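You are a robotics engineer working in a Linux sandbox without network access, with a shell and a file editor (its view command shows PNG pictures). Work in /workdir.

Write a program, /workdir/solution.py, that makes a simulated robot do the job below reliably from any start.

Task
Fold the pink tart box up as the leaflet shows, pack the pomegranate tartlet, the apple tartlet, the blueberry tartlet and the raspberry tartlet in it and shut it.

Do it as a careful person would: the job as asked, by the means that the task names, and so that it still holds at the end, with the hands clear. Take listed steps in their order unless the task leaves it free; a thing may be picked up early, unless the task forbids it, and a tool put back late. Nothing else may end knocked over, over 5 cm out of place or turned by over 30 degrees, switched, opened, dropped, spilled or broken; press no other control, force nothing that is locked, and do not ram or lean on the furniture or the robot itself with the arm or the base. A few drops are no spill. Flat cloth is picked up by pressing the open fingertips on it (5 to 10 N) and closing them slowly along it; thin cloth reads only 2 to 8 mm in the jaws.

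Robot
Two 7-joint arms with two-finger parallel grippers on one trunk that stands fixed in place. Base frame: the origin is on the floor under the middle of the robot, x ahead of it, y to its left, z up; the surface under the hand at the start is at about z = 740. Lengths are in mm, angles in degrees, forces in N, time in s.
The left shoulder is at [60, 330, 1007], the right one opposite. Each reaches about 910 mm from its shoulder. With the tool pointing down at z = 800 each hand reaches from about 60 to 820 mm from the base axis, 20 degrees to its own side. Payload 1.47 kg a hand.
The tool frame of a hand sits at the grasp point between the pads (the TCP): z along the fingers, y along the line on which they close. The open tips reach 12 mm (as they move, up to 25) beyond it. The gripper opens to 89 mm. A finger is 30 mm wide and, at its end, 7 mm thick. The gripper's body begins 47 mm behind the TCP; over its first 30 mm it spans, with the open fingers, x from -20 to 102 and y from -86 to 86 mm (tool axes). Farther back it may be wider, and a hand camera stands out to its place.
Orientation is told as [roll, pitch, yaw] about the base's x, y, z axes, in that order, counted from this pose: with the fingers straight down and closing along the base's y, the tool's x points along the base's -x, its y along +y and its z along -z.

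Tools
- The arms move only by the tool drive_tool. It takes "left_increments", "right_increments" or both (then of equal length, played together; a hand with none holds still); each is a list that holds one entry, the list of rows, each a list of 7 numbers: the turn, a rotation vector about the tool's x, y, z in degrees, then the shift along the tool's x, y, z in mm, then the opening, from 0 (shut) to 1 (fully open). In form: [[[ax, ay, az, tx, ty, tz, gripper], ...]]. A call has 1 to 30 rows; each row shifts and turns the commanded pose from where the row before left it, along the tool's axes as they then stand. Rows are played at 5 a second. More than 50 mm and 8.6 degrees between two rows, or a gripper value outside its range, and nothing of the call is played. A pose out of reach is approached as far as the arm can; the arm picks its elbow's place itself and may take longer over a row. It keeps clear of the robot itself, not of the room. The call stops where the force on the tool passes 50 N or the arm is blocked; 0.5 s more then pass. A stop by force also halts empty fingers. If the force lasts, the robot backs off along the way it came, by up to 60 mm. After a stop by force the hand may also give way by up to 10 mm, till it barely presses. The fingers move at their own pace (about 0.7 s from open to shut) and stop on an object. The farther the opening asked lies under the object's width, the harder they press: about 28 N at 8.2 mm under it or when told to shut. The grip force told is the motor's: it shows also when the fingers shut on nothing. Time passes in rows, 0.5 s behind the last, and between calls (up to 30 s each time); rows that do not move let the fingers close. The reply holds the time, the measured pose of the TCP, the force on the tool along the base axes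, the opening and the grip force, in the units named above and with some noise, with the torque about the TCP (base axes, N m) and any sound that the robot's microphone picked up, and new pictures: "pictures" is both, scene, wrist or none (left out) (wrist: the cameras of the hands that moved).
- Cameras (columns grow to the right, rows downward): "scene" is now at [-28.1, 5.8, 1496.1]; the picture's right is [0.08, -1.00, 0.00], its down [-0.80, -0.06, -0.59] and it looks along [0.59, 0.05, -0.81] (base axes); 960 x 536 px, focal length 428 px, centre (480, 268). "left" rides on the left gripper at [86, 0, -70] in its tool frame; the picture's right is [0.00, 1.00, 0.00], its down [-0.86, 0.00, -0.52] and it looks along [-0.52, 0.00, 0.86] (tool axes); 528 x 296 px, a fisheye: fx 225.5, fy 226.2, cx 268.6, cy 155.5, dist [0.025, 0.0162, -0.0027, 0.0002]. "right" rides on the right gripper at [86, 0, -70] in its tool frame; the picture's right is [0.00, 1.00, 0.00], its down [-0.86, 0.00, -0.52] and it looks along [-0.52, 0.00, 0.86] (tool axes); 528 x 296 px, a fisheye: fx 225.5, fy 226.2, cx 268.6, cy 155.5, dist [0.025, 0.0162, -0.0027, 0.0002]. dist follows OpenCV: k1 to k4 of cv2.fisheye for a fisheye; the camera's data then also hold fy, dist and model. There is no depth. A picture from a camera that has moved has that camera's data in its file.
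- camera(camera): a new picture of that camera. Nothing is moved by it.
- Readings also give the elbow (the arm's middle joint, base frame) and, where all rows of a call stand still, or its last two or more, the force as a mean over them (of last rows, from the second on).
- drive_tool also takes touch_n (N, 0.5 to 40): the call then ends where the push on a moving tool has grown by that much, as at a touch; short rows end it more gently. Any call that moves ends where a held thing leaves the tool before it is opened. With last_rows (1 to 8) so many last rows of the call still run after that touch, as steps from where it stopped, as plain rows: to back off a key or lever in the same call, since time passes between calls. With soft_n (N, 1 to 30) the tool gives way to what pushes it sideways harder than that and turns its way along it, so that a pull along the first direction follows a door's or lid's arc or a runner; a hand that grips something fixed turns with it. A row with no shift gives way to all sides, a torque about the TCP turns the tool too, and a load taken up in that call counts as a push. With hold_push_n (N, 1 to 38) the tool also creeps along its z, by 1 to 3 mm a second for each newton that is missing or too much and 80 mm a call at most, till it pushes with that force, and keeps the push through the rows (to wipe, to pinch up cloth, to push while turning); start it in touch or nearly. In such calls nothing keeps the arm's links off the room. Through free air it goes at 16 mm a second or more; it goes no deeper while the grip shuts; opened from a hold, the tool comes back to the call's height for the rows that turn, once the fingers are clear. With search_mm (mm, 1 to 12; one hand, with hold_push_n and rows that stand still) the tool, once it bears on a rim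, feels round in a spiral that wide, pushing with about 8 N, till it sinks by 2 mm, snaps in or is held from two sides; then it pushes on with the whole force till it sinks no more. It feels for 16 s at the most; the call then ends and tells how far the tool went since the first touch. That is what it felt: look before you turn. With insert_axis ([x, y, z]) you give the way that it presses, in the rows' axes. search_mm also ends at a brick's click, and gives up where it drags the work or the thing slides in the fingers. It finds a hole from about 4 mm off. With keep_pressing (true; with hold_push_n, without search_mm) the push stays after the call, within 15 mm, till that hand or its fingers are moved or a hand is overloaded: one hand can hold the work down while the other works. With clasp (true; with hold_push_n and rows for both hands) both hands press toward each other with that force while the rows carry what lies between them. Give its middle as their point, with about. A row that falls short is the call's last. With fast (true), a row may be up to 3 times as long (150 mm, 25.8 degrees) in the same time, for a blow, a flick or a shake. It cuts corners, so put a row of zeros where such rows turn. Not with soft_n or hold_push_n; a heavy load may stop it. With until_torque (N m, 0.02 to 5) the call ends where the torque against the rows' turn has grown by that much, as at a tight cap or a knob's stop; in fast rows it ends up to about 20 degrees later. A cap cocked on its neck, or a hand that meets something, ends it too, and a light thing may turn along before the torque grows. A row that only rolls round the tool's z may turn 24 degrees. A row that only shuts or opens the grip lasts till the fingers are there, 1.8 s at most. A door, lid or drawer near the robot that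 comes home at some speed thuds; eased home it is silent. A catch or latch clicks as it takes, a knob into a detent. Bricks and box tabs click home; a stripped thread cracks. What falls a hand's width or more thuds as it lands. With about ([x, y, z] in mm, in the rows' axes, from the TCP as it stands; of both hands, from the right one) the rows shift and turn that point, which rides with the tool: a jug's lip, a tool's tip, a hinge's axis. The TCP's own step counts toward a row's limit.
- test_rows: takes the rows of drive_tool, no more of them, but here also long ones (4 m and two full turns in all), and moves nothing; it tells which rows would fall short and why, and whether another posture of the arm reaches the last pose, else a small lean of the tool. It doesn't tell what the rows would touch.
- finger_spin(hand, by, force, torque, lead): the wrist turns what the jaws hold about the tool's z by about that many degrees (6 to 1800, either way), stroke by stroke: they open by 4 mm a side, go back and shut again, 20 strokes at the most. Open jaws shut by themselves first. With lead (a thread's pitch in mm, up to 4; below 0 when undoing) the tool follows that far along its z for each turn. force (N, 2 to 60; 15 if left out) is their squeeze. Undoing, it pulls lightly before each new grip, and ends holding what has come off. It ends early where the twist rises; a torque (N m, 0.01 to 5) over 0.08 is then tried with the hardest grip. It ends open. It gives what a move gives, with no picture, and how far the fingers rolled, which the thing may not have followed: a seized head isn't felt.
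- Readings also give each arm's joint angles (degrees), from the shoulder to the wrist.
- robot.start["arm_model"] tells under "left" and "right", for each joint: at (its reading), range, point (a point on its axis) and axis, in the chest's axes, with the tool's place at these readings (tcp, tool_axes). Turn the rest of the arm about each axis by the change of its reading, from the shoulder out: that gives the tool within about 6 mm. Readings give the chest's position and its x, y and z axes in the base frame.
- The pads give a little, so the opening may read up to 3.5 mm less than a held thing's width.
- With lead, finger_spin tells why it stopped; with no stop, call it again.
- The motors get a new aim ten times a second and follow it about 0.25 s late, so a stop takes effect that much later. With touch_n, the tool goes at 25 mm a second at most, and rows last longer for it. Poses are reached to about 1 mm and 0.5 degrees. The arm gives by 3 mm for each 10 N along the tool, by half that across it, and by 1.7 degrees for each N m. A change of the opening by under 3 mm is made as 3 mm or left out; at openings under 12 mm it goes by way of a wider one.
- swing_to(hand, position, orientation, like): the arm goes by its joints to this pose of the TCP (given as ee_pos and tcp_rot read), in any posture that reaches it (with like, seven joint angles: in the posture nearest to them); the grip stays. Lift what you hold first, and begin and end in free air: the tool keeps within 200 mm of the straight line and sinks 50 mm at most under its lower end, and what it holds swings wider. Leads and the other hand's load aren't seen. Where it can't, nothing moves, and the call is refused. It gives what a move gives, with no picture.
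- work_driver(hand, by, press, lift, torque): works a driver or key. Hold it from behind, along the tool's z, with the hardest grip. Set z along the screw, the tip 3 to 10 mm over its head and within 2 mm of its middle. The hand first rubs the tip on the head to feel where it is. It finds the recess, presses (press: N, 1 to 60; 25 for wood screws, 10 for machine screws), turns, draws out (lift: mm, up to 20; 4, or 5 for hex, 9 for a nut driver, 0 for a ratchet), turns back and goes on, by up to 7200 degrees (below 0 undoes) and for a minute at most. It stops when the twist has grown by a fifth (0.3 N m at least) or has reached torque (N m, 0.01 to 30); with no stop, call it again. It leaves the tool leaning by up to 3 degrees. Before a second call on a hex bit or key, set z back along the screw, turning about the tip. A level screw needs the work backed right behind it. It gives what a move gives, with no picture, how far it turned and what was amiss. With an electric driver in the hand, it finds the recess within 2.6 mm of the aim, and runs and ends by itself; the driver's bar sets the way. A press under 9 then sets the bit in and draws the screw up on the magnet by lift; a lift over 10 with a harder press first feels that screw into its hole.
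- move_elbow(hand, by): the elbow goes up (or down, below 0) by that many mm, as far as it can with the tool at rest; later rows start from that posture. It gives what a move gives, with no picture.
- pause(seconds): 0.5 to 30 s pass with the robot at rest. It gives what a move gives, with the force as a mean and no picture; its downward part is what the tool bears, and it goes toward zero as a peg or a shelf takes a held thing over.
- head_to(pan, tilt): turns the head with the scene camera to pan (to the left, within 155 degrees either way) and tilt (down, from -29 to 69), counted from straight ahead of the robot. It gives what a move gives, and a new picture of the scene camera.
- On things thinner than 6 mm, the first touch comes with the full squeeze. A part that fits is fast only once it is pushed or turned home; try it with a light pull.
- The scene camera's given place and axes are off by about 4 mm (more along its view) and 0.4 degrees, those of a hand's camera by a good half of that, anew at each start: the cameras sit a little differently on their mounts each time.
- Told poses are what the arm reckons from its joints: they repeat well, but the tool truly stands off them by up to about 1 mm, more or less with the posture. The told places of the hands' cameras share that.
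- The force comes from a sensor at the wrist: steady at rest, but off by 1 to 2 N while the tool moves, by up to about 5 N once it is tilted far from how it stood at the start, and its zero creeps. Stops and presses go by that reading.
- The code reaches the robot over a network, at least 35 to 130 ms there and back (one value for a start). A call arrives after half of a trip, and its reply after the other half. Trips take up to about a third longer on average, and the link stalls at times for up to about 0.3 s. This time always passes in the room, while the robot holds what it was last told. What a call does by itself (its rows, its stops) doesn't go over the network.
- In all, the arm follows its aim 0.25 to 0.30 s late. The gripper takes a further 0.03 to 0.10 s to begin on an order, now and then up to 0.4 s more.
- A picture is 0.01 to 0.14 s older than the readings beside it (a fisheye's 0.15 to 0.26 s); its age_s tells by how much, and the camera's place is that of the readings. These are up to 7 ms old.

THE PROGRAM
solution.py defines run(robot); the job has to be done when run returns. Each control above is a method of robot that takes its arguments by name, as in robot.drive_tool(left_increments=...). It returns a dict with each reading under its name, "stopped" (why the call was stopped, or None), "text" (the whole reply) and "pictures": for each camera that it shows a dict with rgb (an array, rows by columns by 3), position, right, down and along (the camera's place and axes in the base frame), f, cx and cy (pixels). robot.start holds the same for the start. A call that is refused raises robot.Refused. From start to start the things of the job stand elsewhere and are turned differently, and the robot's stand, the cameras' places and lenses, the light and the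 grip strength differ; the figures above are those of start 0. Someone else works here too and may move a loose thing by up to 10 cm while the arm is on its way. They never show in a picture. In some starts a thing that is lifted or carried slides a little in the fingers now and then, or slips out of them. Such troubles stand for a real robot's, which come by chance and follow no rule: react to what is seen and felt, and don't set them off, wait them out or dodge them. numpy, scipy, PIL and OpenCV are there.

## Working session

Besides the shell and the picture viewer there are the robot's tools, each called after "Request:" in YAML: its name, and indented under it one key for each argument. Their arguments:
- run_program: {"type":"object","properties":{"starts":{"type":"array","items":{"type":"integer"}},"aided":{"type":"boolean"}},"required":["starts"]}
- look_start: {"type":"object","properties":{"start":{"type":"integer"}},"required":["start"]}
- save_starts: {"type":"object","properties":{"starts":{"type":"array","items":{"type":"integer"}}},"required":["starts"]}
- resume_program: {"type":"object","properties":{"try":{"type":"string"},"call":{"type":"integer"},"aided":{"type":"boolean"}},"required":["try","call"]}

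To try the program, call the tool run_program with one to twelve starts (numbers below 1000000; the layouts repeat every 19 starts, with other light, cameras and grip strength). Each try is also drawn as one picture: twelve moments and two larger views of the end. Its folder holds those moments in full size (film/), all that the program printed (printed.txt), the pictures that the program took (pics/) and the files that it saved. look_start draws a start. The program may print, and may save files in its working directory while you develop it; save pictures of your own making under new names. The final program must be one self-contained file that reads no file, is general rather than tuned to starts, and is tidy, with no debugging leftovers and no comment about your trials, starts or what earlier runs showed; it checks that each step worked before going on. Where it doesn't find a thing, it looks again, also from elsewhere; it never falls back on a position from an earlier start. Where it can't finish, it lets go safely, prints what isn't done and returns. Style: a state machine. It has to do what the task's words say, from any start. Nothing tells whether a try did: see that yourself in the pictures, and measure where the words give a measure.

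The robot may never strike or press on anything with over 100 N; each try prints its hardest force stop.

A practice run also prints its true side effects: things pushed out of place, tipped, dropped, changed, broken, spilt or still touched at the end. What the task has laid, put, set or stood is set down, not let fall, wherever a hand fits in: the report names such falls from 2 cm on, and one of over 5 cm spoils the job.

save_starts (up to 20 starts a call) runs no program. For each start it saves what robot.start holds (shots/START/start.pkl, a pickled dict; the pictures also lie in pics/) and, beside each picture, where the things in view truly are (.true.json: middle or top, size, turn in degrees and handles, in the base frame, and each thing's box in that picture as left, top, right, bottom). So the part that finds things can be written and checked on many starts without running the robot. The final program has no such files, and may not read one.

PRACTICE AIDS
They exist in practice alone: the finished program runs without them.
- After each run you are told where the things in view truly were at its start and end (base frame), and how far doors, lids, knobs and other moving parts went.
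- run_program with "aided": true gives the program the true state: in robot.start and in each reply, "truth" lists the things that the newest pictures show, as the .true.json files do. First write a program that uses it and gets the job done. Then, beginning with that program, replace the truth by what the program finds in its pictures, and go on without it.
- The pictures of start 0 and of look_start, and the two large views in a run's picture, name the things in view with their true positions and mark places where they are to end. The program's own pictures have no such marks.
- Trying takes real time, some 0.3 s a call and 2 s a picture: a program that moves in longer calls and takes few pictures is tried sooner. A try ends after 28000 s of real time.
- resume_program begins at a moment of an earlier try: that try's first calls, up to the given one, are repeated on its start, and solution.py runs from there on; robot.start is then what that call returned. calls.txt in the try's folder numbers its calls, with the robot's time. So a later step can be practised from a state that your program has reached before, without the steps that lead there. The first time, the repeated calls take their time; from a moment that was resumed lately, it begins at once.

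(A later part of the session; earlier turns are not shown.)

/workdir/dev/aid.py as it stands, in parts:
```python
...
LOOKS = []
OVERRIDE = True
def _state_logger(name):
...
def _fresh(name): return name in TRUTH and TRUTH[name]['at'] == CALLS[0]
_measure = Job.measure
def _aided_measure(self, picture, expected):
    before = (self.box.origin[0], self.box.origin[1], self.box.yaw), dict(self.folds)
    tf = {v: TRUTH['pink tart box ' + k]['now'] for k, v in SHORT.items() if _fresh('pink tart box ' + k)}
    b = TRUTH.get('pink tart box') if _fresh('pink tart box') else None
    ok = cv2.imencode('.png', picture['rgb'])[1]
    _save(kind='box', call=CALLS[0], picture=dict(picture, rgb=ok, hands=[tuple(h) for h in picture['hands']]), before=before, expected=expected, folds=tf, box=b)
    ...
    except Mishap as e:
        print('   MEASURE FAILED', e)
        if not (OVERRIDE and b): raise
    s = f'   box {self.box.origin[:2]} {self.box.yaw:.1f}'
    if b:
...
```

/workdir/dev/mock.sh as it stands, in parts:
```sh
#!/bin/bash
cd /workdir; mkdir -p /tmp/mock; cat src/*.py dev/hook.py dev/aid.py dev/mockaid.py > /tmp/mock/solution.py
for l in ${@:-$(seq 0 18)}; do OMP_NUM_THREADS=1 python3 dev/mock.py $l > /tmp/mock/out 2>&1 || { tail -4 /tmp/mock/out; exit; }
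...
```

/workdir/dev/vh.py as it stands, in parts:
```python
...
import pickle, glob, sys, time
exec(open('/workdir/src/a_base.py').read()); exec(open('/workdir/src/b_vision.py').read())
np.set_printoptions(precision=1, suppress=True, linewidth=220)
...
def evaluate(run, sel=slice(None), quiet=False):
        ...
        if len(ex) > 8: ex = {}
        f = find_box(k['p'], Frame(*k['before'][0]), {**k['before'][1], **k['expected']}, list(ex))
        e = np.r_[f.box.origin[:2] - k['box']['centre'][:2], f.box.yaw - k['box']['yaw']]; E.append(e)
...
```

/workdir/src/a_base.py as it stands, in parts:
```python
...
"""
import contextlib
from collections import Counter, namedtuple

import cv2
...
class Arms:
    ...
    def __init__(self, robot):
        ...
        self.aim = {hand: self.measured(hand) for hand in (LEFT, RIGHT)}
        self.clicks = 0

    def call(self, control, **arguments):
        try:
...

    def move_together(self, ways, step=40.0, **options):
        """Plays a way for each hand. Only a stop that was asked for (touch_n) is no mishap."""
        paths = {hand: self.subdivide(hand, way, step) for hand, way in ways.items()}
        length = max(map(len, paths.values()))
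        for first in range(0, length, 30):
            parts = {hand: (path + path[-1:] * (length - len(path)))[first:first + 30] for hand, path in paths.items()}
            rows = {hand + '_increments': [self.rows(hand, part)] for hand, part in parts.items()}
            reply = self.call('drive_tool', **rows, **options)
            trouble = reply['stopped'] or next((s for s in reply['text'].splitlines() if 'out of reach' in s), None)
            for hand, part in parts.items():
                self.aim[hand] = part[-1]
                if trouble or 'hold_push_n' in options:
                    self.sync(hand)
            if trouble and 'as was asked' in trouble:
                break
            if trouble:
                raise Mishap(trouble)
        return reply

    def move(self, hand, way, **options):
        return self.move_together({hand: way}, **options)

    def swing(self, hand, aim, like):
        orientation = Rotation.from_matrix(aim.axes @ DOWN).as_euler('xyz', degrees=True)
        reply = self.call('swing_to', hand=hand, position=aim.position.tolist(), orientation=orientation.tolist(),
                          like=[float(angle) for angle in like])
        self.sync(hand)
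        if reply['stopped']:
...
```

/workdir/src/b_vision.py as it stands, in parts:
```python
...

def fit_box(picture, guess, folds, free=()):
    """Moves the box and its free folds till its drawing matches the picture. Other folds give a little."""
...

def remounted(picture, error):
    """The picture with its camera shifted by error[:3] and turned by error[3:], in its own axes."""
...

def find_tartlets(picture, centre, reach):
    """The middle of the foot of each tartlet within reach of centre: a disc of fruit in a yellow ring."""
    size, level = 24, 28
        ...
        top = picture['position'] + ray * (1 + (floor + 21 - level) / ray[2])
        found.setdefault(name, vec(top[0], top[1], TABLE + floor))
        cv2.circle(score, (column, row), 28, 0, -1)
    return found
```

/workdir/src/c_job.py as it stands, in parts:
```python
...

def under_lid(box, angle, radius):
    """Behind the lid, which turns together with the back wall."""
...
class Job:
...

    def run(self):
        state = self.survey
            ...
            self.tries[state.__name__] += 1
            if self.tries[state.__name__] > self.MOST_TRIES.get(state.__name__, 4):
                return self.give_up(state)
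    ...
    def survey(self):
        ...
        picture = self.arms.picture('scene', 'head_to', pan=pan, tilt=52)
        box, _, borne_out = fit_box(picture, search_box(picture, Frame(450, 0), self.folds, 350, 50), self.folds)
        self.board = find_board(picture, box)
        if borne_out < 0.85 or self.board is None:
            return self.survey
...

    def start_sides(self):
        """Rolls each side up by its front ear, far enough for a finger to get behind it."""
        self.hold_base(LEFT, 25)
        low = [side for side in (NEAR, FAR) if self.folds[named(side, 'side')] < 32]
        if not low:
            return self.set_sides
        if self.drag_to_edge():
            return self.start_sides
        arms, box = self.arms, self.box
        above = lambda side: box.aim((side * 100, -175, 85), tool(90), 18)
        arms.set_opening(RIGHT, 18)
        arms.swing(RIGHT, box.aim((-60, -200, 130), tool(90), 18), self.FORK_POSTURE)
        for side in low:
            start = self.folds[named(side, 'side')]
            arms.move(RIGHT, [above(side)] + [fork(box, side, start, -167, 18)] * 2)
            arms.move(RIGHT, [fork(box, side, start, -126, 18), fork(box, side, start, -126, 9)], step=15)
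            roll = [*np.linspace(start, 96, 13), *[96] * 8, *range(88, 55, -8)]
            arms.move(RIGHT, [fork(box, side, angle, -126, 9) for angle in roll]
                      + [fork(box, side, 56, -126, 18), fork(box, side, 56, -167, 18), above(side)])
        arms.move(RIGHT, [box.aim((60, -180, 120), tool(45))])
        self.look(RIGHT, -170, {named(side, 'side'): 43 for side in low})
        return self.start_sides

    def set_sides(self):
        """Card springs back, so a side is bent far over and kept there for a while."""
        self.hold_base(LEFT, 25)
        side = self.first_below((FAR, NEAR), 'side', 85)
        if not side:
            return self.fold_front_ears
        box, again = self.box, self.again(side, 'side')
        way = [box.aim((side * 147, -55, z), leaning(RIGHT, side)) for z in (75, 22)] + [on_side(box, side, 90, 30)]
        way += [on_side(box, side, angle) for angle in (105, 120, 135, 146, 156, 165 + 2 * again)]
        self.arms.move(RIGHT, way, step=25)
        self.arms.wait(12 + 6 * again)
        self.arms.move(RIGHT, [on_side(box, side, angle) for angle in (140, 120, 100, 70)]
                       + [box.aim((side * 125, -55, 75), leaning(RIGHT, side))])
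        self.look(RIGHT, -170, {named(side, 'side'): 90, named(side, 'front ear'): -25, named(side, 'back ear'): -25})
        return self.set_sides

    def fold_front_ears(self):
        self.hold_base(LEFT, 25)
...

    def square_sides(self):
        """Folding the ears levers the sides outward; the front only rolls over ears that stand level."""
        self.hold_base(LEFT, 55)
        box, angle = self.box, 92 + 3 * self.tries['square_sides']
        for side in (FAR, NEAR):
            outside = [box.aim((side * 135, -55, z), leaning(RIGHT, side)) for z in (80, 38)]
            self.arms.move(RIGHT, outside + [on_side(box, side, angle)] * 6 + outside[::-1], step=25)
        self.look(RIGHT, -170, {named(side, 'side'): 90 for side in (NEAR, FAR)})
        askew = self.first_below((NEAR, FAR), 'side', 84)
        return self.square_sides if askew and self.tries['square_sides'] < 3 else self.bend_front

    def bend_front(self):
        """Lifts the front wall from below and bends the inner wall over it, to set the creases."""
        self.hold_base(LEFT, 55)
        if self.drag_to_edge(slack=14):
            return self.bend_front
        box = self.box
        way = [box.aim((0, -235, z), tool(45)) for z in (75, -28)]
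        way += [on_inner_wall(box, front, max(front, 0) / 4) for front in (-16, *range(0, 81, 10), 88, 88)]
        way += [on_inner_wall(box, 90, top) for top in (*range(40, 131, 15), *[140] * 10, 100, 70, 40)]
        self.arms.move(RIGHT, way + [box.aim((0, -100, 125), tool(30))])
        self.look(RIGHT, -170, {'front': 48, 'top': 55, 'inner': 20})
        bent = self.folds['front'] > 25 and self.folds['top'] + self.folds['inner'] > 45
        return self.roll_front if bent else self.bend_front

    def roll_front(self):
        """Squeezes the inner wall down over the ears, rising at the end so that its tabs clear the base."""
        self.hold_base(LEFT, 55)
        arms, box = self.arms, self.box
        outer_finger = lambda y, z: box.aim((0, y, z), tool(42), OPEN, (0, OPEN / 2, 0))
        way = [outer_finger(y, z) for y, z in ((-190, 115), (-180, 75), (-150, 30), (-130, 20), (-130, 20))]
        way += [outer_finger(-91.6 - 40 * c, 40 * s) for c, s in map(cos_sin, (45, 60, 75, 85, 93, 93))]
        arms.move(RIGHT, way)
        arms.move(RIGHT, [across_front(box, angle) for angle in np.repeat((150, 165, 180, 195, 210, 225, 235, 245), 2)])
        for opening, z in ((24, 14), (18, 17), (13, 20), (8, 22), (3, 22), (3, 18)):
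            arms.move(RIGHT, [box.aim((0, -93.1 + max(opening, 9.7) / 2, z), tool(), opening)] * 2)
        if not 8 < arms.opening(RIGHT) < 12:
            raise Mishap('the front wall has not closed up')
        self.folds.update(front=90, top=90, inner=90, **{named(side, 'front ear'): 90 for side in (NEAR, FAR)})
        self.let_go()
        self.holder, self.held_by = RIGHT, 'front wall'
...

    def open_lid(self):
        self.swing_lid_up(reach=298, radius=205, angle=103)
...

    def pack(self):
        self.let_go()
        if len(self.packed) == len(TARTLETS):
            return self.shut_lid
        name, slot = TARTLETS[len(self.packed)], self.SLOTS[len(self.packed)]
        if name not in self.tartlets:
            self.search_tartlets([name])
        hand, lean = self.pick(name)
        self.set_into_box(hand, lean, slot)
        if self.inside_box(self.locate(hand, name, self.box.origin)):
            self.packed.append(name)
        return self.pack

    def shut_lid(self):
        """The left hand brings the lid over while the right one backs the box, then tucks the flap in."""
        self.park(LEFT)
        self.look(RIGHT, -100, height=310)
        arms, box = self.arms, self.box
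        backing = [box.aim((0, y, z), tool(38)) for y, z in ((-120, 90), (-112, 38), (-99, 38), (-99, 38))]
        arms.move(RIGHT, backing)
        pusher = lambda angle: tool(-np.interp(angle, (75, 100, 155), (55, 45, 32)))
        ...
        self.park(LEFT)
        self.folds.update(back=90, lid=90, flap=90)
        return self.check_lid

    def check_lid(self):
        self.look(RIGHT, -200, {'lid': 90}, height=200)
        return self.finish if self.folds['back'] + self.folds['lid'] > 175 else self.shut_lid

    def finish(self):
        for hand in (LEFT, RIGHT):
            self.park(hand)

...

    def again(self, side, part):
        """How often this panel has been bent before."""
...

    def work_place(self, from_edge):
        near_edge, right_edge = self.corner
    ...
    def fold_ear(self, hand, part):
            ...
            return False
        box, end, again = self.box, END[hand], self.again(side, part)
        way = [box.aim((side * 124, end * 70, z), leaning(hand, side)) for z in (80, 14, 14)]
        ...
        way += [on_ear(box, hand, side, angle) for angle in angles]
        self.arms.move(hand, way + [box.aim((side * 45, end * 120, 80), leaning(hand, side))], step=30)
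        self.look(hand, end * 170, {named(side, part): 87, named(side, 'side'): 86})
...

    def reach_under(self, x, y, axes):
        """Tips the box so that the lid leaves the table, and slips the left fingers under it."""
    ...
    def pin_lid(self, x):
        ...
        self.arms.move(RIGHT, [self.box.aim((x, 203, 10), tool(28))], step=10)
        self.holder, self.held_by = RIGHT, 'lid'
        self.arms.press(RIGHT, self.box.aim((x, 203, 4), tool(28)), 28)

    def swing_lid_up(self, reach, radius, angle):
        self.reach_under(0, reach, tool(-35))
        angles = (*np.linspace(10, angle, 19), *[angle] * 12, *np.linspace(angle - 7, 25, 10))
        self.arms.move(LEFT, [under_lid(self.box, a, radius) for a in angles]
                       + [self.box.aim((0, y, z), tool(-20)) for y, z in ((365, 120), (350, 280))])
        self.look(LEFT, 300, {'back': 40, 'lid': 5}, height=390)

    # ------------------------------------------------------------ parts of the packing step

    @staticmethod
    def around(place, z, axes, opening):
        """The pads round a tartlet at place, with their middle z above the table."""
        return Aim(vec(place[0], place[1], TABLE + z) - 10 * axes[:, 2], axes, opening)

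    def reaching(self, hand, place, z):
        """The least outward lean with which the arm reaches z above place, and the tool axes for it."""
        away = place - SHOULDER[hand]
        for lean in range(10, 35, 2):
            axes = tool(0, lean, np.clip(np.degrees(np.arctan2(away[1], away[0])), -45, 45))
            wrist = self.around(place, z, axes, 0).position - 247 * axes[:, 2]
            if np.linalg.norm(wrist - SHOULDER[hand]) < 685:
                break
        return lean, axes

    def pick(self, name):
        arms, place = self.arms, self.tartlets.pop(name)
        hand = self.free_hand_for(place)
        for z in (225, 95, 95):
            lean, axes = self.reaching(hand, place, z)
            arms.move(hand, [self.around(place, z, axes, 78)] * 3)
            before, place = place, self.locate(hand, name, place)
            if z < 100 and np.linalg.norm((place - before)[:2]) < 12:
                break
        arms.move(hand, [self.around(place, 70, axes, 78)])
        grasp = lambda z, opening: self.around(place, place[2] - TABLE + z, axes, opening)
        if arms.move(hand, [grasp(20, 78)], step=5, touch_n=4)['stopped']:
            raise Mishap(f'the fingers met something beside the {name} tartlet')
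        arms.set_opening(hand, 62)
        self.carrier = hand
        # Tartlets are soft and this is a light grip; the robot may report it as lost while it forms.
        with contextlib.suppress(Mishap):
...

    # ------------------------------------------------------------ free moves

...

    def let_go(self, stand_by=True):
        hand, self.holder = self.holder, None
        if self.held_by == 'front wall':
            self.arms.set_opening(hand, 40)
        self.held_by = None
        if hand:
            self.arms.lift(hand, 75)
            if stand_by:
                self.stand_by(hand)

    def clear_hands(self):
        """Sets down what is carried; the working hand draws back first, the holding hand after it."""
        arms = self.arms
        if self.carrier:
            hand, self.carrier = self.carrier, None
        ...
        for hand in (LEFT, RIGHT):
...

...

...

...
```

```bash
cd /workdir
python3 - <<'E'
import re
def sub(s, a, b, n=1):
    assert s.count(a) >= 1, a
    if n == 1: assert s.count(a) == 1, (s.count(a), a)
    return s.replace(a, b)
def between(s, a, b, new):
    i = s.index(a); j = s.index(b, i); return s[:i] + new + s[j:]

s = open('src/a_base.py').read()
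s = sub(s, "import contextlib\n", "import contextlib\nimport re\n")
s = sub(s, "        self.clicks = 0\n", "        self.clicks = 0\n        self.gripping = None  # the hand that is meant to have something in its jaws\n")
s = between(s, "    def move_together(", "    def move(self", '''    def move_together(self, ways, step=40.0, **options):
        """Plays a way for each hand. Tells whether it ended at a touch that was asked for."""
        paths = {hand: self.subdivide(hand, way, step) for hand, way in ways.items()}
        length = max(map(len, paths.values()))
        paths = {hand: path + path[-1:] * (length - len(path)) for hand, path in paths.items()}
        for first in range(0, length, 30):
            rows = {hand + '_increments': [self.rows(hand, path[first:first + 30])] for hand, path in paths.items()}
            reply = self.call('drive_tool', **rows, **options)
            trouble = reply['stopped'] or next((s for s in reply['text'].splitlines() if 'out of reach' in s), '')
            for hand, path in paths.items():
                self.aim[hand] = path[first:first + 30][-1]
                if trouble or 'hold_push_n' in options:
                    self.sync(hand)
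            if 'as was asked' in trouble:
                return True
            if 'left the tool' in trouble and f'{self.gripping} hand' not in trouble:
                # Card that gives way between the jaws is reported as lost; the way goes on from there.
                row = re.search(r'row (\\d+)', trouble)
                done = min(first + (int(row[1]) if row else 30), length) - 1
                return self.move_together({hand: path[done:] for hand, path in paths.items()}, step, **options)
            if trouble:
                for hand in paths:
                    self.aim[hand] = self.measured(hand) if hand != self.gripping else self.aim[hand]
                raise Mishap(trouble)
        return False

''')
open('src/a_base.py','w').write(s)

s = open('src/b_vision.py').read()
s = between(s, "def fit_box(", "def remounted(", '''def fit_box(picture, guess, folds, expected=None):
    """Moves the box till its drawing matches the picture. The folds in expected are sought between
    their last and their expected angle and somewhat beyond; the others only give a little."""
    expected, names = expected or {}, list(folds)
    match = Match(picture, guess, {**folds, **expected})
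    start = vec(*guess.origin[:2], guess.yaw, *{**folds, **expected}.values())
    doubt = vec(15, 15, 5, *[15 + abs(expected[name] - folds[name]) / 4 if name in expected else 2 for name in names])

    def drawing(values):
        return draw_box(picture, Frame(*values[:3]), dict(zip(names, values[3:])))

    def residual(values, blur):
        return np.r_[match.residual(drawing(values), blur), (values - start) / doubt]

    values, probes = start, vec(1.5, 1.5, 0.6, *[3] * len(names))
    for blur in (3.0, 1.5):
        for name in expected:
            low, high = sorted((folds[name], expected[name]))
            chosen = np.arange(len(values)) == 3 + names.index(name)
            trials = [values] + [np.where(chosen, angle, values) for angle in np.arange(low - 45, high + 46, 3)]
            values = min(trials, key=lambda trial: np.square(residual(trial, 1.5)).sum())
        values = descend(residual, values, blur, probes)
    values = descend(residual, values, 0.8, probes)
    fitted = {name: values[3 + names.index(name)] for name in expected}
    return Fit(Frame(*values[:3]), {**folds, **fitted}, match.mismatch(drawing(values)))


def find_box(picture, last, folds, expected):
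    """Fits the box where it was last and, if it matches poorly there, also where a search suggests."""
    fits = [fit_box(picture, last, folds, expected)]
    if fits[0].mismatch > 0.04:
        fits.append(fit_box(picture, search_box(picture, last, {**folds, **expected}, 140, 35), folds, expected))
    return min(fits, key=lambda fit: fit.mismatch)


''')
open('src/b_vision.py','w').write(s)

s = open('src/c_job.py').read()
s = sub(s, "def under_lid(", '''def pinching(box, lean, width, opening):
    """The outer pad on the top of the upright front wall, the inner one width from it."""
    return box.aim((0, -93.1, 52), tool(lean), width, (0, width / 2, -30))._replace(opening=opening)


def under_lid(''')
s = between(s, "    SLOTS = ", "    def run(self):", '''    SLOTS = ((-35, 35), (-35, -35), (35, 35), (35, -35))
    MOST_TRIES = {'survey': 4, 'place_blank': 10, 'pack': 22}

    def __init__(self, robot):
        self.arms = Arms(robot)
        self.box = self.corner = self.board = None
        self.mount = {}
        self.folds = dict.fromkeys(PANELS, 0.0)
        self.tartlets, self.packed = {}, {}  # by name: where last seen; in which slot
        self.holder = None  # the hand that keeps the box in place
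        self.check = None  # the look that belongs to the step under way
        self.tries = Counter()

''')
s = sub(s, "self.MOST_TRIES.get(state.__name__, 4)", "self.MOST_TRIES.get(state.__name__, 8)")
s = sub(s, "box, _, borne_out = fit_box(", "box, _, mismatch = fit_box(")
s = sub(s, "if borne_out < 0.85 or", "if mismatch > 0.12 or")
s = between(s, "    def start_sides(self):", "    def fold_front_ears(self):", '''    def start_sides(self):
        """Rolls each side up by its front ear, far enough for a finger to get behind it."""
        self.hold_base(LEFT, 25)
        low = [side for side in (NEAR, FAR) if self.folds[named(side, 'side')] < 32]
        if not low:
            return self.set_sides
        if self.drag_to_edge(slack=10):
            return self.place_blank
        arms, box = self.arms, self.box
        above = lambda side: box.aim((side * 100, -175, 85), tool(90), 18)
        arms.set_opening(RIGHT, 18)
        arms.swing(RIGHT, box.aim((-60, -200, 130), tool(90), 18), self.FORK_POSTURE)
        with self.checked(RIGHT, -170, {named(side, 'side'): 43 for side in low}):
            for side in low:
                start = self.folds[named(side, 'side')]
                arms.move(RIGHT, [above(side)] + [fork(box, side, start, -167, 18)] * 2)
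                arms.move(RIGHT, [fork(box, side, start, -126, 18), fork(box, side, start, -126, 9)], step=15)
                roll = [*np.linspace(start, 96, 13), *[96] * 8, *range(88, 55, -8)]
                arms.move(RIGHT, [fork(box, side, angle, -126, 9) for angle in roll]
                          + [fork(box, side, 56, -126, 18), fork(box, side, 56, -167, 18), above(side)])
            arms.move(RIGHT, [box.aim((60, -180, 120), tool(45))])
        return self.start_sides

    def set_sides(self):
        """Card springs back, so a side is bent far over and kept there for a while."""
        self.hold_base(LEFT, 25)
        side = self.first_below((FAR, NEAR), 'side', 85)
        if not side:
            return self.fold_front_ears
        box, again = self.box, self.again(side, 'side')
        way = [box.aim((side * 147, -55, z), leaning(RIGHT, side)) for z in (75, 22)] + [on_side(box, side, 90, 30)]
        way += [on_side(box, side, angle) for angle in (105, 120, 135, 146, 156, 165 + 2 * again)]
        with self.checked(RIGHT, -170, {named(side, 'side'): 90, named(side, 'front ear'): -25}):
            self.arms.move(RIGHT, way, step=25)
            self.arms.wait(12 + 6 * again)
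            self.arms.move(RIGHT, [on_side(box, side, angle) for angle in (140, 120, 100, 70)]
                           + [box.aim((side * 125, -55, 75), leaning(RIGHT, side))])
        # The back ear is out of sight from here; the wall that it meets bends it as far as its twin.
        self.folds[named(side, 'back ear')] = self.folds[named(side, 'front ear')]
        return self.set_sides

''')
s = between(s, "    def square_sides(self):", "    def open_lid(self):", '''    def square_sides(self):
        """Folding the ears levers the sides outward; the front only rolls over ears that stand level."""
        self.hold_base(LEFT, 55)
        box, angle = self.box, 95 + 3 * self.again(NEAR, 'square')
        with self.checked(RIGHT, -170, {named(side, 'side'): 90 for side in (NEAR, FAR)}):
            for side in (FAR, NEAR):
                outside = [box.aim((side * 135, -55, z), leaning(RIGHT, side)) for z in (80, 38)]
                self.arms.move(RIGHT, outside + [on_side(box, side, angle)] * 6 + outside[::-1], step=25)
        askew = self.first_below((NEAR, FAR), 'side', 84)
        return self.square_sides if askew and self.tries['square_sides'] < 4 else self.bend_front

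    def bend_front(self):
        """Lifts the front wall from below and bends the inner wall over it, to set the creases."""
        self.hold_base(LEFT, 55)
        if self.folds['front'] > 25 and self.folds['top'] + self.folds['inner'] > 45:
            return self.roll_front
        if self.drag_to_edge(slack=16):
            return self.bend_front
        box = self.box
        way = [box.aim((0, -235, z), tool(45)) for z in (75, -28)]
        way += [on_inner_wall(box, front, max(front, 0) / 4) for front in (-16, *range(0, 81, 10), 88, 88)]
        way += [on_inner_wall(box, 90, top) for top in (*range(40, 131, 15), *[140] * 10, 100, 70, 40)]
        with self.checked(RIGHT, -170, {'front': 48, 'top': 53, 'inner': 17}):
            self.arms.move(RIGHT, way + [box.aim((0, -100, 125), tool(30))])
        return self.bend_front

    def roll_front(self):
        """Squeezes the inner wall down over the ears. The jaws close aslant, so that the inner pad
        drags it upward and its tabs clear the base."""
        if self.folds['front'] > 80:
            return self.lock_front
        self.hold_base(LEFT, 55)
        arms, box = self.arms, self.box
        self.check = (RIGHT, -170, {'front': 55, 'top': 57, 'inner': 40})
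        outer_finger = lambda y, z: box.aim((0, y, z), tool(42), OPEN, (0, OPEN / 2, 0))
        way = [outer_finger(y, z) for y, z in ((-190, 115), (-180, 75), (-150, 30), (-130, 20), (-130, 20))]
        way += [outer_finger(-91.6 - 40 * c, 40 * s) for c, s in map(cos_sin, (45, 60, 75, 85, 93, 93))]
        arms.move(RIGHT, way)
        arms.move(RIGHT, [across_front(box, angle) for angle in np.repeat((150, 165, 180, 195, 210, 225, 235), 2)])
        for _ in range(3):
            for stage in ((-12, 34, 33), (-12, 28, 25), (-12, 22, 18), (-11, 17, 12), (-6, 13, 2), (0, 9.7, 2)):
                arms.move(RIGHT, [pinching(box, *stage)] * 2)
            if 8 < arms.opening(RIGHT) < 12:
                break
        else:
            raise Mishap('the front wall has not closed up')
        self.folds.update(front=90, top=90, inner=90, **{named(side, 'front ear'): 90 for side in (NEAR, FAR)})
        self.let_go()
        self.slide_to_stage()
        return self.lock_front

    def lock_front(self):
        """Presses the top of the front wall until both tabs have clicked into their slots."""
        self.let_go()
        if self.folds['front'] < 80:
            return self.roll_front
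        again = self.again(NEAR, 'lock')
        with self.checked(RIGHT, -120, {'front': 90, 'top': 90, 'inner': 90}):
            self.arms.move(RIGHT, [self.box.aim((0, FRONT_WALL, 75), tool())] * 4)
            self.arms.press(RIGHT, self.box.aim((0, FRONT_WALL, 55), tool()), 24 + 4 * again)
            self.arms.lift(RIGHT, 50)
        if self.folds['front'] < 80 or (self.arms.clicks < 2 and again < 2):
            return self.lock_front
        self.folds.update(front=90, top=90, inner=90)
        return self.raise_back

    def raise_back(self):
        self.swing_lid_up(reach=335, radius=243, angle=92)
        return self.lay_lid if self.folds['back'] > 20 else self.raise_back

    def lay_lid(self):
        """The flap and the wings can only be creased against the table, so the lid goes back onto it."""
        self.grip_front()
        way = [self.box.against(tool(), (0, 91.6, 1.5), Y, -Z, -angle, 130) for angle in (*range(70, 0, -7), *[1] * 6)]
        with self.checked(LEFT, 200, {'back': 6, 'lid': 0}, height=310):
            self.arms.move(LEFT, [self.box.aim((0, 140, 260), tool())] + way + [self.box.aim((0, 215, 120), tool())])
        return self.fold_flap if self.folds['back'] + self.folds['lid'] < 20 else self.lay_lid

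    def fold_flap(self):
        """The flap is left short of square: pressing on the front wall, it is what keeps the lid shut."""
        if self.folds['flap'] > 48:
            return self.fold_wings
        on_flap = lambda a: self.box.against(tool(-np.interp(a, (40, 120), (40, 15))), (0, 315.7, 1.5), Y, Z, a, 30)
        most = 125 + 10 * self.again(NEAR, 'flap') if self.folds['flap'] > 35 else 125
        with self.checked(LEFT, 200, {'flap': 62, 'back': 6, 'lid': 0}, height=310):
            self.reach_under(0, 345 if self.folds['flap'] < 20 else 325, tool(-40))
            self.pin_lid(0)
            angles = (45, 58, 70, 85, 100, 115, *[most] * 8, 100, 70, 45)
            self.arms.move(LEFT, [*map(on_flap, angles), self.box.aim((0, 360, 70), leaning(LEFT))])
            self.let_go()
        return self.fold_flap

    def fold_wings(self):
        side = self.first_below((FAR, NEAR), 'wing', 81)
        if not side:
            return self.open_lid
        again, wing = self.again(side, 'wing'), named(side, 'wing')
        pusher = lambda lean: tool(-lean, heading=lean / 4 - 28 if side == NEAR else 0)
        with self.checked(LEFT, 200, {wing: 90, 'back': 6, 'lid': 0}, height=310):
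            if self.folds[wing] < 25:
                self.reach_under(side * 120, 285, pusher(45))
                entry = ((115, 285, 11, 45), (109, 285, 15, 45), (103, 284, 17, 45), (99, 282, 19, 45),
                         (99, 282, 19, 45), (103, 272, 22, 35), (103, 263, 26, 20))
            else:
                entry = ((143, 263, 75, 20), (143, 263, 17, 20), (103, 263, 22, 20))
            self.pin_lid(side * 12)
            way = [self.box.aim((side * x, y, z), pusher(lean)) for x, y, z, lean in entry]
            angles = (100, 115, 130, 145, 160, *[169 + again] * (15 + 15 * again), 140, 110, 80, 60)
            way += [self.box.against(pusher(20), (side * 82, 263, 1.5), side * X, Z, angle, 31) for angle in angles]
            self.arms.move(LEFT, way + [self.box.aim((side * 115, 263, 75), pusher(20))])
            self.let_go()
        return self.fold_wings

''')
s = between(s, "    def pack(self):", "    def shut_lid(self):", '''    def pack(self):
        """A tartlet counts as packed once it has been seen standing in a free corner of the box."""
        self.let_go()
        name = next((name for name in TARTLETS if name not in self.packed), None)
        if not name:
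            return self.shut_lid
        if name not in self.tartlets:
            self.search_tartlets([name])
        free = [slot for slot in self.SLOTS if slot not in self.packed.values()]
        place = self.box.local(self.tartlets[name])[:2]
        slot = min(free, key=lambda slot: np.linalg.norm(place - slot))
        if self.inside_box(self.tartlets[name]) and min(place * np.sign(slot)) > 25:
            self.packed[name] = slot
            return self.pack
        hand, lean = self.pick(name)
        self.set_into_box(hand, lean, free[0])
        self.tartlets[name] = self.locate(hand, name, self.box.origin)
        return self.pack

''')
s = sub(s, "        arms, box = self.arms, self.box\n        backing =", "        arms, box = self.arms, self.box\n        self.check = (RIGHT, -100, {'back': 60, 'lid': 40}, 350)\n        backing =")
s = sub(s, "self.look(RIGHT, -100, height=310)", "self.look(RIGHT, -100, {name: self.folds[name] for name in ('back', 'lid')}, height=310)")
s = between(s, "        self.folds.update(back=90, lid=90, flap=90)", "    def finish(self):", '''        return self.check_lid

    def check_lid(self):
        self.look(RIGHT, -100, {'back': 88, 'lid': 92, 'flap': 88}, height=350)
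        if self.folds['back'] + self.folds['lid'] > 160:
            self.look(RIGHT, -200, {'lid': 92}, height=200)
        return self.finish if self.folds['back'] + self.folds['lid'] > 175 else self.shut_lid

''')
s = between(s, "        self.arms.move(hand, way + [box.aim((side * 45, end * 120, 80)", "    def reach_under(", '''        with self.checked(hand, end * 170, {named(side, part): 87, named(side, 'side'): 88}):
            self.arms.move(hand, way + [box.aim((side * 45, end * 120, 80), leaning(hand, side))], step=30)
        return True

    def hold_base(self, hand, y):
        """One hand bears down on the base; the other stands by and looks where the box has come to lie."""
        for _ in range(3):
            if self.holder == hand and np.linalg.norm(self.box.local(self.arms.tip(hand)) - (0, y, 3)) < 16:
                return
            self.let_go()
            self.stand_by(OTHER[hand])
            self.look(hand, END[hand] * 60, height=280)
            self.arms.move(hand, [self.box.aim((0, y, 75), leaning(hand))])
            self.holder = hand
            self.arms.press(hand, self.box.aim((0, y, 3), leaning(hand)), 27)
            self.look(OTHER[hand], END[hand] * -170)
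        raise Mishap('the box does not stay under the hand')

    def grip_front(self):
        if self.arms.gripping:
            return
        self.let_go()
        jaws = lambda z, opening: self.box.aim((0, FRONT_WALL, z), tool(), opening)
        self.arms.move(RIGHT, [jaws(85, 40), jaws(85, 40), jaws(20, 40)] + [jaws(20, 2)] * 4)
        if not 7 < self.arms.opening(RIGHT) < 14:
            raise Mishap('the front wall is not in the jaws')
        self.slide_to_stage()

    def slide_to_stage(self):
        """With the front wall in the right hand, puts the box square and well onto the table."""
        self.holder = self.arms.gripping = RIGHT
        self.box = self.work_place(155)
        self.arms.move(RIGHT, [self.box.aim((0, FRONT_WALL, 20), tool(), 2)] * 2, step=20)

''')
s = sub(s, "self.holder, self.held_by = RIGHT, 'lid'", "self.holder = RIGHT")
s = between(s, "    def swing_lid_up(", "    # ------------------------------------------------------------ free moves", '''    def swing_lid_up(self, reach, radius, angle):
        with self.checked(LEFT, 300, {'back': 32, 'lid': 4}, height=390):
            self.reach_under(0, reach, tool(-35))
            angles = (*np.linspace(10, angle, 19), *[angle] * 12, *np.linspace(angle - 7, 25, 10))
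            self.arms.move(LEFT, [under_lid(self.box, a, radius) for a in angles]
                           + [self.box.aim((0, y, z), tool(-20)) for y, z in ((365, 120), (350, 280))])

    # ------------------------------------------------------------ parts of the packing step

    @staticmethod
    def around(place, z, axes, opening):
        """The pads round a tartlet at place, with their middle z above the table."""
        return Aim(vec(place[0], place[1], TABLE + z) - 10 * axes[:, 2], axes, opening)

    def clearance(self, place, heading):
        """How far the open fingers round place keep from the box's walls and the other tartlets."""
        corners = np.array([(x, y, 0) for x in (-15, 15) for y in (-40, 40)] + [(0, -40, 0), (0, 40, 0)])
        corners = place + corners @ turn('z', heading).T
        from_walls = np.abs(np.abs(self.box.local(corners)[:, :2]) / (0.866, 0.883)).max(axis=1) - 100
        gaps = [(from_walls * (-1 if self.inside_box(place) else 1)).min() - 4]
        return min(gaps + [np.linalg.norm((corners - other)[:, :2], axis=1).min() - 27 for other in self.tartlets.values()])

    def reaching(self, hand, place, z):
        """Tool axes with room for the fingers, and with the least outward lean that reaches z above place."""
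        away = place - SHOULDER[hand]
        bearing = np.clip(np.degrees(np.arctan2(away[1], away[0])), -45, 45)
        heading = max(range(-75, 76, 5), key=lambda a: min(self.clearance(place, a), 8) - abs(a - bearing) / 30)
        for lean in range(10, 35, 2):
            axes = tool(0, lean, heading)
            wrist = self.around(place, z, axes, 0).position - 247 * axes[:, 2]
            if np.linalg.norm(wrist - SHOULDER[hand]) < 685:
                break
        return lean, axes

    def pick(self, name):
        """Looks again on the way down, as the tartlet may have been moved, and takes it with a light grip."""
        arms, place = self.arms, self.tartlets.pop(name)
        hand = self.free_hand_for(place)
        for z in (225, 95, 95, 95):
            lean, axes = self.reaching(hand, place, z)
            arms.move(hand, [self.around(place, z, axes, 78)] * 3)
            before, place = place, self.locate(hand, name, place)
            if z < 100 and np.linalg.norm((place - before)[:2]) < 12:
                break
        arms.move(hand, [self.around(place, 70, axes, 68)] * 2)
        if arms.move(hand, [self.around(place, place[2] - TABLE + 20, axes, 68)], step=5, touch_n=4):
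            raise Mishap(f'the fingers met something beside the {name} tartlet')
        arms.set_opening(hand, 60)
        arms.set_opening(hand, 46.5, rows=4)
        arms.gripping = hand
        arms.move(hand, [self.around(place, 67, axes, 46.5)] * 2, step=12)
        if arms.squeeze(hand) < 0.5:
            raise Mishap(f'the {name} tartlet is not in the jaws')
        return hand, lean

    def set_into_box(self, hand, lean, slot):
        """Low along the far side of the box, clear of the raised lid, then over the wall and down to a touch."""
        arms, box = self.arms, self.box
        axes = box.axes @ tool(0, lean, 45 * np.sign(slot[0] * slot[1]))
        over = lambda z, opening=46.5: self.around(box.point((*slot, 0)), z, axes, opening)
        if not self.inside_box(arms.tip(hand)):
            lane = ((160, 67), (130, 86), (50, 86))
            arms.move(hand, [self.around(box.point((x, slot[1], 0)), z, axes, 46.5) for x, z in lane], step=20)
        arms.move(hand, [over(70), over(70), over(34)], step=20)
        arms.move(hand, [over(19)], step=3, touch_n=2.5)
        arms.gripping = None
        arms.set_opening(hand, 62)
        arms.move(hand, [over(45, 62), over(130, 62)] + [over(150, 78)] * 3, step=25)

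    def inside_box(self, place):
        return np.abs(self.box.local(place)[:2]).max() < 70

''')
s = between(s, "    def let_go(self", "    def give_up(", '''    def let_go(self, stand_by=True):
        hand, self.holder = self.holder, None
        if not hand:
            return
        if self.arms.gripping == hand:
            self.arms.gripping = None
            self.arms.set_opening(hand, 40)
        self.arms.lift(hand, 75)
        if stand_by:
            self.stand_by(hand)

    def clear_hands(self):
        """Sets down what is carried; the working hand draws back first, the holding hand after it."""
        arms = self.arms
        if arms.gripping and not self.holder:
            hand, arms.gripping = arms.gripping, None
            if arms.squeeze(hand) > 0.5:
                position, axes, opening = arms.aim[hand]
                arms.move(hand, [Aim(vec(*position[:2], TABLE + 26), axes, opening)], step=4, touch_n=2.5)
            arms.set_opening(hand, 62)
        for hand in (LEFT, RIGHT):
            arms.sync(hand)
            if hand != self.holder and arms.tip(hand)[2] < TABLE + 150:
                if 2 < arms.opening(hand) < 55:
                    arms.set_opening(hand, min(arms.opening(hand) + 35, 62), rows=5)
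                position, axes, opening = arms.aim[hand]
                arms.move(hand, [Aim(position - 55 * axes[:, 2], axes, opening)], step=20)
                self.rise(hand, 110)
        self.let_go()

    def recover(self):
        """After a mishap: hands clear, then a look at what has become of the box."""
        hand, y, expected = (self.check or (RIGHT, -60, {}))[:3]
        for attempt in range(4):
            try:
                self.clear_hands()
                if self.box:
                    self.park(OTHER[hand])
                    self.rise(hand, 250)
                    self.look(hand, y * (1, 0.6, 1.2, 0.3)[attempt], expected, height=360)
                return True
            except Mishap as mishap:
                print(f'recovering: {mishap}')
        return False

''')
s = between(s, "    def look(self, hand", "def run(robot):", '''    def look(self, hand, y, expected=None, height=260):
        """Measures the box from above y. Expected holds the folds that may have changed, with a guess."""
        self.measure(self.view_from(hand, self.box.point((20, y, height))), expected or {})
        self.check = None

    @contextlib.contextmanager
    def checked(self, hand, y, expected, height=260):
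        """Follows a step with a look. If the step breaks off, recover takes that look instead."""
        self.check = (hand, y, expected)
        yield
        self.look(hand, y, expected, height)

    def measure(self, picture, expected):
        box, folds, mismatch = find_box(picture, self.box, self.folds, expected)
        if mismatch > 0.1 + 0.03 * len(self.packed):
            raise Mishap('the box does not look as expected')
        self.box, self.folds = box, folds

    def unpacked(self, picture, centre, reach):
        """The tartlets in a picture, leaving out whatever stands where one has been packed."""
        taken = [self.tartlets[name] for name in self.packed]
        return find_tartlets(picture, centre, reach, taken)

    def search_tartlets(self, names):
        """Looks over the board, then beside it and over the box, till all of these are found."""
        places = [self.board + (0, y, 0) for y in (0, -150, 150)]
        places += [self.box.origin + (x, y, 0) for x, y in ((130, 0), (0, -30), (170, 160), (170, -120))]
        for place in places:
            picture = self.view_from(self.free_hand_for(place), vec(*place[:2], TABLE + 340))
            self.note_tartlets(picture, place, 200)
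            if all(name in self.tartlets for name in names):
                return
        raise Mishap('a tartlet is nowhere to be seen')

    def note_tartlets(self, picture, centre, reach):
        found = find_tartlets(picture, centre, reach, [self.tartlets[name] for name in self.packed])
        self.tartlets.update({name: place for name, place in found.items() if name not in self.packed})

    def locate(self, hand, name, around):
        self.note_tartlets(self.picture(hand), around, 130)
        if name not in self.tartlets:
            raise Mishap(f'the {name} tartlet is not where it was')
        return self.tartlets.pop(name)


''')
s = between(s, "    def unpacked(self", "    def search_tartlets", "")
s = sub(s, "self.check = (RIGHT, -100, {'back': 60, 'lid': 40}, 350)", "self.check = (RIGHT, -100, {'back': 60, 'lid': 40})")
s = sub(s, "(self.check or (RIGHT, -60, {}))[:3]", "self.check or (RIGHT, -60, {})")
open('src/c_job.py','w').write(s)

s = open('src/b_vision.py').read()
s = sub(s, "def find_tartlets(picture, centre, reach):\n    \"\"\"The middle of the foot of each tartlet within reach of centre: a disc of fruit in a yellow ring.\"\"\"",
 "def find_tartlets(picture, centre, reach, taken=()):\n    \"\"\"The middle of the foot of each tartlet within reach of centre: a disc of fruit in a yellow ring.\n    Whatever stands at one of the taken places is left out.\"\"\"")
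s = sub(s, "        found.setdefault(name, vec(top[0], top[1], TABLE + floor))\n", "        if all(np.linalg.norm((top - place)[:2]) > 25 for place in taken):\n            found.setdefault(name, vec(top[0], top[1], TABLE + floor))\n")
open('src/b_vision.py','w').write(s)

s = open('dev/aid.py').read()
s = sub(s, "def find_tartlets(picture, centre, reach):\n    found = _find_tartlets(picture, centre, reach);", "def find_tartlets(picture, centre, reach, taken=()):\n    found = _find_tartlets(picture, centre, reach, taken);")
s = sub(s, "OVERRIDE = True", "OVERRIDE = False")
s = sub(s, "_measure = Job.measure\n", "_measure = Job.measure\n_find_box = find_box\nLAST = [None]\ndef find_box(*a):\n    LAST[0] = _find_box(*a); return LAST[0]\n")
s = sub(s, "s = f'   box {self.box.origin[:2]} {self.box.yaw:.1f}'", "s = f'   box {self.box.origin[:2]} {self.box.yaw:.1f} m{LAST[0].mismatch * 100 if LAST[0] else 0:.0f}'")
s = sub(s, "print('   MEASURE FAILED', e)", "print('   MEASURE FAILED', e, LAST[0] and LAST[0].mismatch)")
open('dev/aid.py','w').write(s)
s = open('dev/vh.py').read()
s = sub(s, "{**k['before'][1], **k['expected']}, list(ex))", "{**k['before'][1], **{n: v for n, v in k['expected'].items() if n not in ex}}, ex)")
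open('dev/vh.py','w').write(s)
E
grep -n 'held_by\|carrier\|borne' src/*.py; cat dev/mockaid.py dev/mock.py
```

```text
# ---- mock stand-ins: everything turns out as expected
def _m(self, picture, expected):
    self.folds.update(expected)
Job.measure = _m
def mount_error(p, b): return np.zeros(6)
EDGE = {5:(204,-203),7:(205,-400),10:(341,-250),11:(305,-250),12:(205,-400),13:(305,-300),14:(305,-352),15:(205,-200),18:(205,-400),0:(305,-350),3:(305,-350),4:(305,-250)}
import sys
def find_table(picture, corner, reach): return vec(*EDGE[int(sys.argv[1])]) if int(sys.argv[1]) in EDGE else _find_table(picture, corner, reach) if reach > 100 else corner
def search_box(*a): b = TRUTH['pink tart box']; return Frame(*b['centre'][:2], b['yaw'])
def fit_box(p, g, f, free=()): return g, f, 1
def find_board(p, b): return np.mean([TRUTH[k + ' tartlet']['centre'] for k in TARTLETS], 0)
def find_tartlets(p, c, r): return {k: vec(*TRUTH[k + ' tartlet']['centre'][:2], 748) for k in TARTLETS}
Job.inside_box = lambda s, p: True
Arms.opening = lambda s, h: 9.8 if 1 < s.reading[h + '_opening'] < 4 else s.reading[h + '_opening']
"""Kinematic stand-in for the robot: catches Python errors and checks reach. usage: mock.py layout"""
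import sys, os, pickle, json, runpy, numpy as np
sys.path.insert(0, '/workdir/dev'); import lib
from scipy.spatial.transform import Rotation as Rot
class Robot:
    class Refused(Exception): pass
    def __init__(s, layout):
        s.start = pickle.load(open(f'/workdir/shots/{layout}/start.pkl', 'rb')); T = {}
        for c in ('scene', 'left', 'right'):
            for t in json.load(open(f'/workdir/shots/{layout}/pics/000_{c}.true.json'))['things']: T[t['name']] = t
        s.start['truth'] = list(T.values()); s.t = 0.; s.n = 0
        s.K = {h: lib.Kin(s.start, h) for h in ('left', 'right')}
        s.q = {h: np.array(s.start[h + '_joint angles']) for h in s.K}; s.o = {h: 88.9 for h in s.K}
        s.P = {h: (np.array(s.start[h + '_ee_pos']), lib.rpy(*s.start[h + '_tcp_rot'])) for h in s.K}; s.tag = ''; s.ext = {}; s.ik = True
    def reply(s):
        r = {k: v for k, v in s.start.items() if k not in ('pictures', 'truth', 'arm_model')}; r.update(clock=s.t, text='heard: click', pictures={}, stopped=None); s.n += 1
        for h in s.K: r.update({h + '_ee_pos': s.P[h][0].tolist(), h + '_tcp_rot': lib.to_rpy(s.P[h][1]).tolist(), h + '_opening': s.o[h], h + '_joint angles': s.q[h].tolist(), h + '_finger_force': 3.})
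        return r
    def solve(s, h, seed=None):
        if not s.ik: return
        s.q[h], e = s.K[h].ik(*s.P[h], s.q[h] if seed is None else seed, n=20 if seed is None else 80)
        q = s.q[h]; w = s.K[h].fk(q)[2][5]; d = np.linalg.norm(w - s.K[h].pt[1])
        x = s.ext.setdefault((s.tag, h), [0, 0, 0, 0]); x[:] = max(x[0], e), max(x[1], d), max(x[2], q[3]), max(x[3], abs(q[6]))
    def drive_tool(s, left_increments=None, right_increments=None, pictures=None, **kw):
        n = set()
        for h, rows in (('left', left_increments), ('right', right_increments)):
            if rows is None: continue
            json.dumps(rows); json.dumps(kw); n.add(len(rows[0])); assert 1 <= len(rows[0]) <= 30
            for k, r in enumerate(rows[0]):
                assert np.linalg.norm(r[:3]) <= 8.6 and np.linalg.norm(r[3:6]) <= 50 and 0 <= r[6] <= 1, r
                p, R = s.P[h]; s.P[h] = p + R @ np.array(r[3:6]), R @ Rot.from_rotvec(np.radians(r[:3])).as_matrix(); s.o[h] = r[6] * 88.9
                if np.abs(r[:6]).max() > 1e-6 and (k % 2 or k == len(rows[0]) - 1): s.solve(h)
        assert len(n) == 1; s.t += .2 * n.pop() + .6
        return s.reply()
    def swing_to(s, hand, position, orientation, like):
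        json.dumps([position, orientation, like]); s.P[hand] = np.array(position), lib.rpy(*orientation); s.solve(hand, like); s.t += 4; return s.reply()
    def pause(s, seconds): assert .5 <= seconds <= 30; s.t += seconds; return s.reply()
    def head_to(s, pan, tilt): json.dumps([pan, tilt]); return dict(s.reply(), pictures={'scene': s.start['pictures']['scene']})
    def camera(s, camera):
        c = dict(s.start['pictures'][camera])
        if camera != 'scene':
            p, R = s.P[camera]; A = R @ lib.CAM_AXES; c.update(position=p + R @ lib.CAM_POS, right=A[:, 0], down=A[:, 1], along=A[:, 2])
        return dict(pictures={camera: c}, text='', stopped=None, truth=s.start['truth'])
if __name__ == '__main__':
    d = '/tmp/mock/' + sys.argv[1]; os.makedirs(d, exist_ok=True); os.chdir(d); open('log.txt', 'w')
    r = Robot(int(sys.argv[1])); runpy.run_path('/tmp/mock/solution.py')['run'](r); print(sys.argv[1], 'ok', round(r.t), r.n, {k[0] + k[1][0].upper(): np.round(v, 2).tolist() for k, v in r.ext.items() if v[0] > .01 or v[1] > 725 or v[2] > 174 or v[3] > 150}, open('log.txt').read().splitlines()[-2])
```

```bash
cd /workdir; cat > dev/ed.py <<'E'
"""tiny editing helpers"""
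class F:
    def __init__(s, p): s.p = '/workdir/' + p; s.s = open(s.p).read()
    def sub(s, a, b, n=1):
        assert s.s.count(a) == n, (s.s.count(a), a); s.s = s.s.replace(a, b); return s
    def between(s, a, b, new):
        i = s.s.index(a); j = s.s.index(b, i); s.s = s.s[:i] + new + s.s[j:]; return s
    def save(s): open(s.p, 'w').write(s.s)
E
python3 - <<'E'
import sys; sys.path.insert(0, '/workdir/dev'); from ed import F
f = F('src/c_job.py')
f.sub("self.again(side, 'side')", "self.again(named(side, 'side'))").sub("self.again(NEAR, 'square')", "self.again('squaring')").sub("self.again(NEAR, 'lock')", "self.again('locking')")
f.sub("        most = 125 + 10 * self.again(NEAR, 'flap') if self.folds['flap'] > 35 else 125\n", "")
f.sub("*[most] * 8", "*[125 + 6 * self.again('flap')] * 8")
f.sub("again, wing = self.again(side, 'wing'), named(side, 'wing')", "wing = named(side, 'wing')\n        again = self.again(wing)")
f.sub("self.again(side, part)", "self.again(named(side, part))")
f.between("    def again(self", "    def work_place", '''    def again(self, task):
        """How often this has been tried before, counting to three."""
        self.tries[task] += 1
        return min(self.tries[task] - 1, 3)

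''')
f.sub("self.folds['lid'] > 175 else", "self.folds['lid'] > 173 else")
f.save()
f = F('dev/mockaid.py')
f.sub("def fit_box(p, g, f, free=()): return g, f, 1", "def fit_box(p, g, f, free=()): return g, f, 0")
f.between("def find_tartlets(", "Arms.opening", '''PUT = {}
def find_tartlets(p, c, r, t=()): return {k: PUT.get(k, vec(*TRUTH[k + ' tartlet']['centre'][:2], 748)) for k in TARTLETS}
_sib = Job.set_into_box
def _s(self, hand, lean, slot): _sib(self, hand, lean, slot); PUT[TARTLETS[len(PUT)]] = self.box.point((*slot, 0))
Job.set_into_box = _s
''').save()
E
cat > /tmp/t.py <<'E'
exec(open('/workdir/dev/vh.py').read())
# sensitivity: wrong expectations, moved box, sprung front wall
for run, cs in (('029_start26', (147, 170, 198, 95, 113, 63)), ('029_start24', (95, 117, 184, 203, 299, 328))):
    K = {k['call']: k for k in recalibrated(run, verbose=False)}
    for c in cs:
        k = K[c]; box, folds = truth(k)
        if len(k['expected']) > 8: old, ex = dict(folds, front=90, top=90, inner=90), dict(front=90, top=90, inner=90); old.update({n: 0 for n in ('back','lid','flap','near wing','far wing')})
        elif c == 299: old, ex = dict(folds, back=32, lid=4), dict(back=88, lid=92, flap=88)
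        elif c == 328: old, ex = dict(folds, back=32, lid=4), dict(back=60, lid=40)
        else:
            n = list(k['expected'])[0]; old = dict(folds); old[n] = folds[n] + 10; ex = {n: folds[n] - 50}
        for d in ((0, 0, 0), (60, -70, 12)):
            f = find_box(k['p'], Frame(box.origin[0] + d[0], box.origin[1] + d[1], box.yaw + d[2]), old, ex)
            print(c, np.r_[f.box.origin[:2] - box.origin[:2], f.box.yaw - box.yaw], f'{f.mismatch:.3f}', *[f"{abbr(n)}={f.folds[n]:.0f}/{folds[n]:.0f}" for n in ex], end='  |  ')
        print()
E
export OMP_NUM_THREADS=1; python3 /tmp/t.py > /tmp/o1 2>&1 & dev/mock.sh 0 5 7 10 13; wait; cat /tmp/o1
```

```text
0 ok 553 242 {packL: [2.19, 647.88, 124.87, 106.67], shut_lidL: [2.49, 632.53, 0.0, 54.26]} 
5 ok 554 244 {, fold_wingsL: [0.0, 393.81, 174.43, 75.5]} 
7 ok 553 243 {} 
10 ok 549 241 {packL: [0.04, 642.08, 125.01, 103.61]} 
13 ok 556 244 {} 
Traceback (most recent call last):
  File "/tmp/t.py", line 6, in <module>
    k = K[c]; box, folds = truth(k)
        ~^^^
KeyError: 147
```

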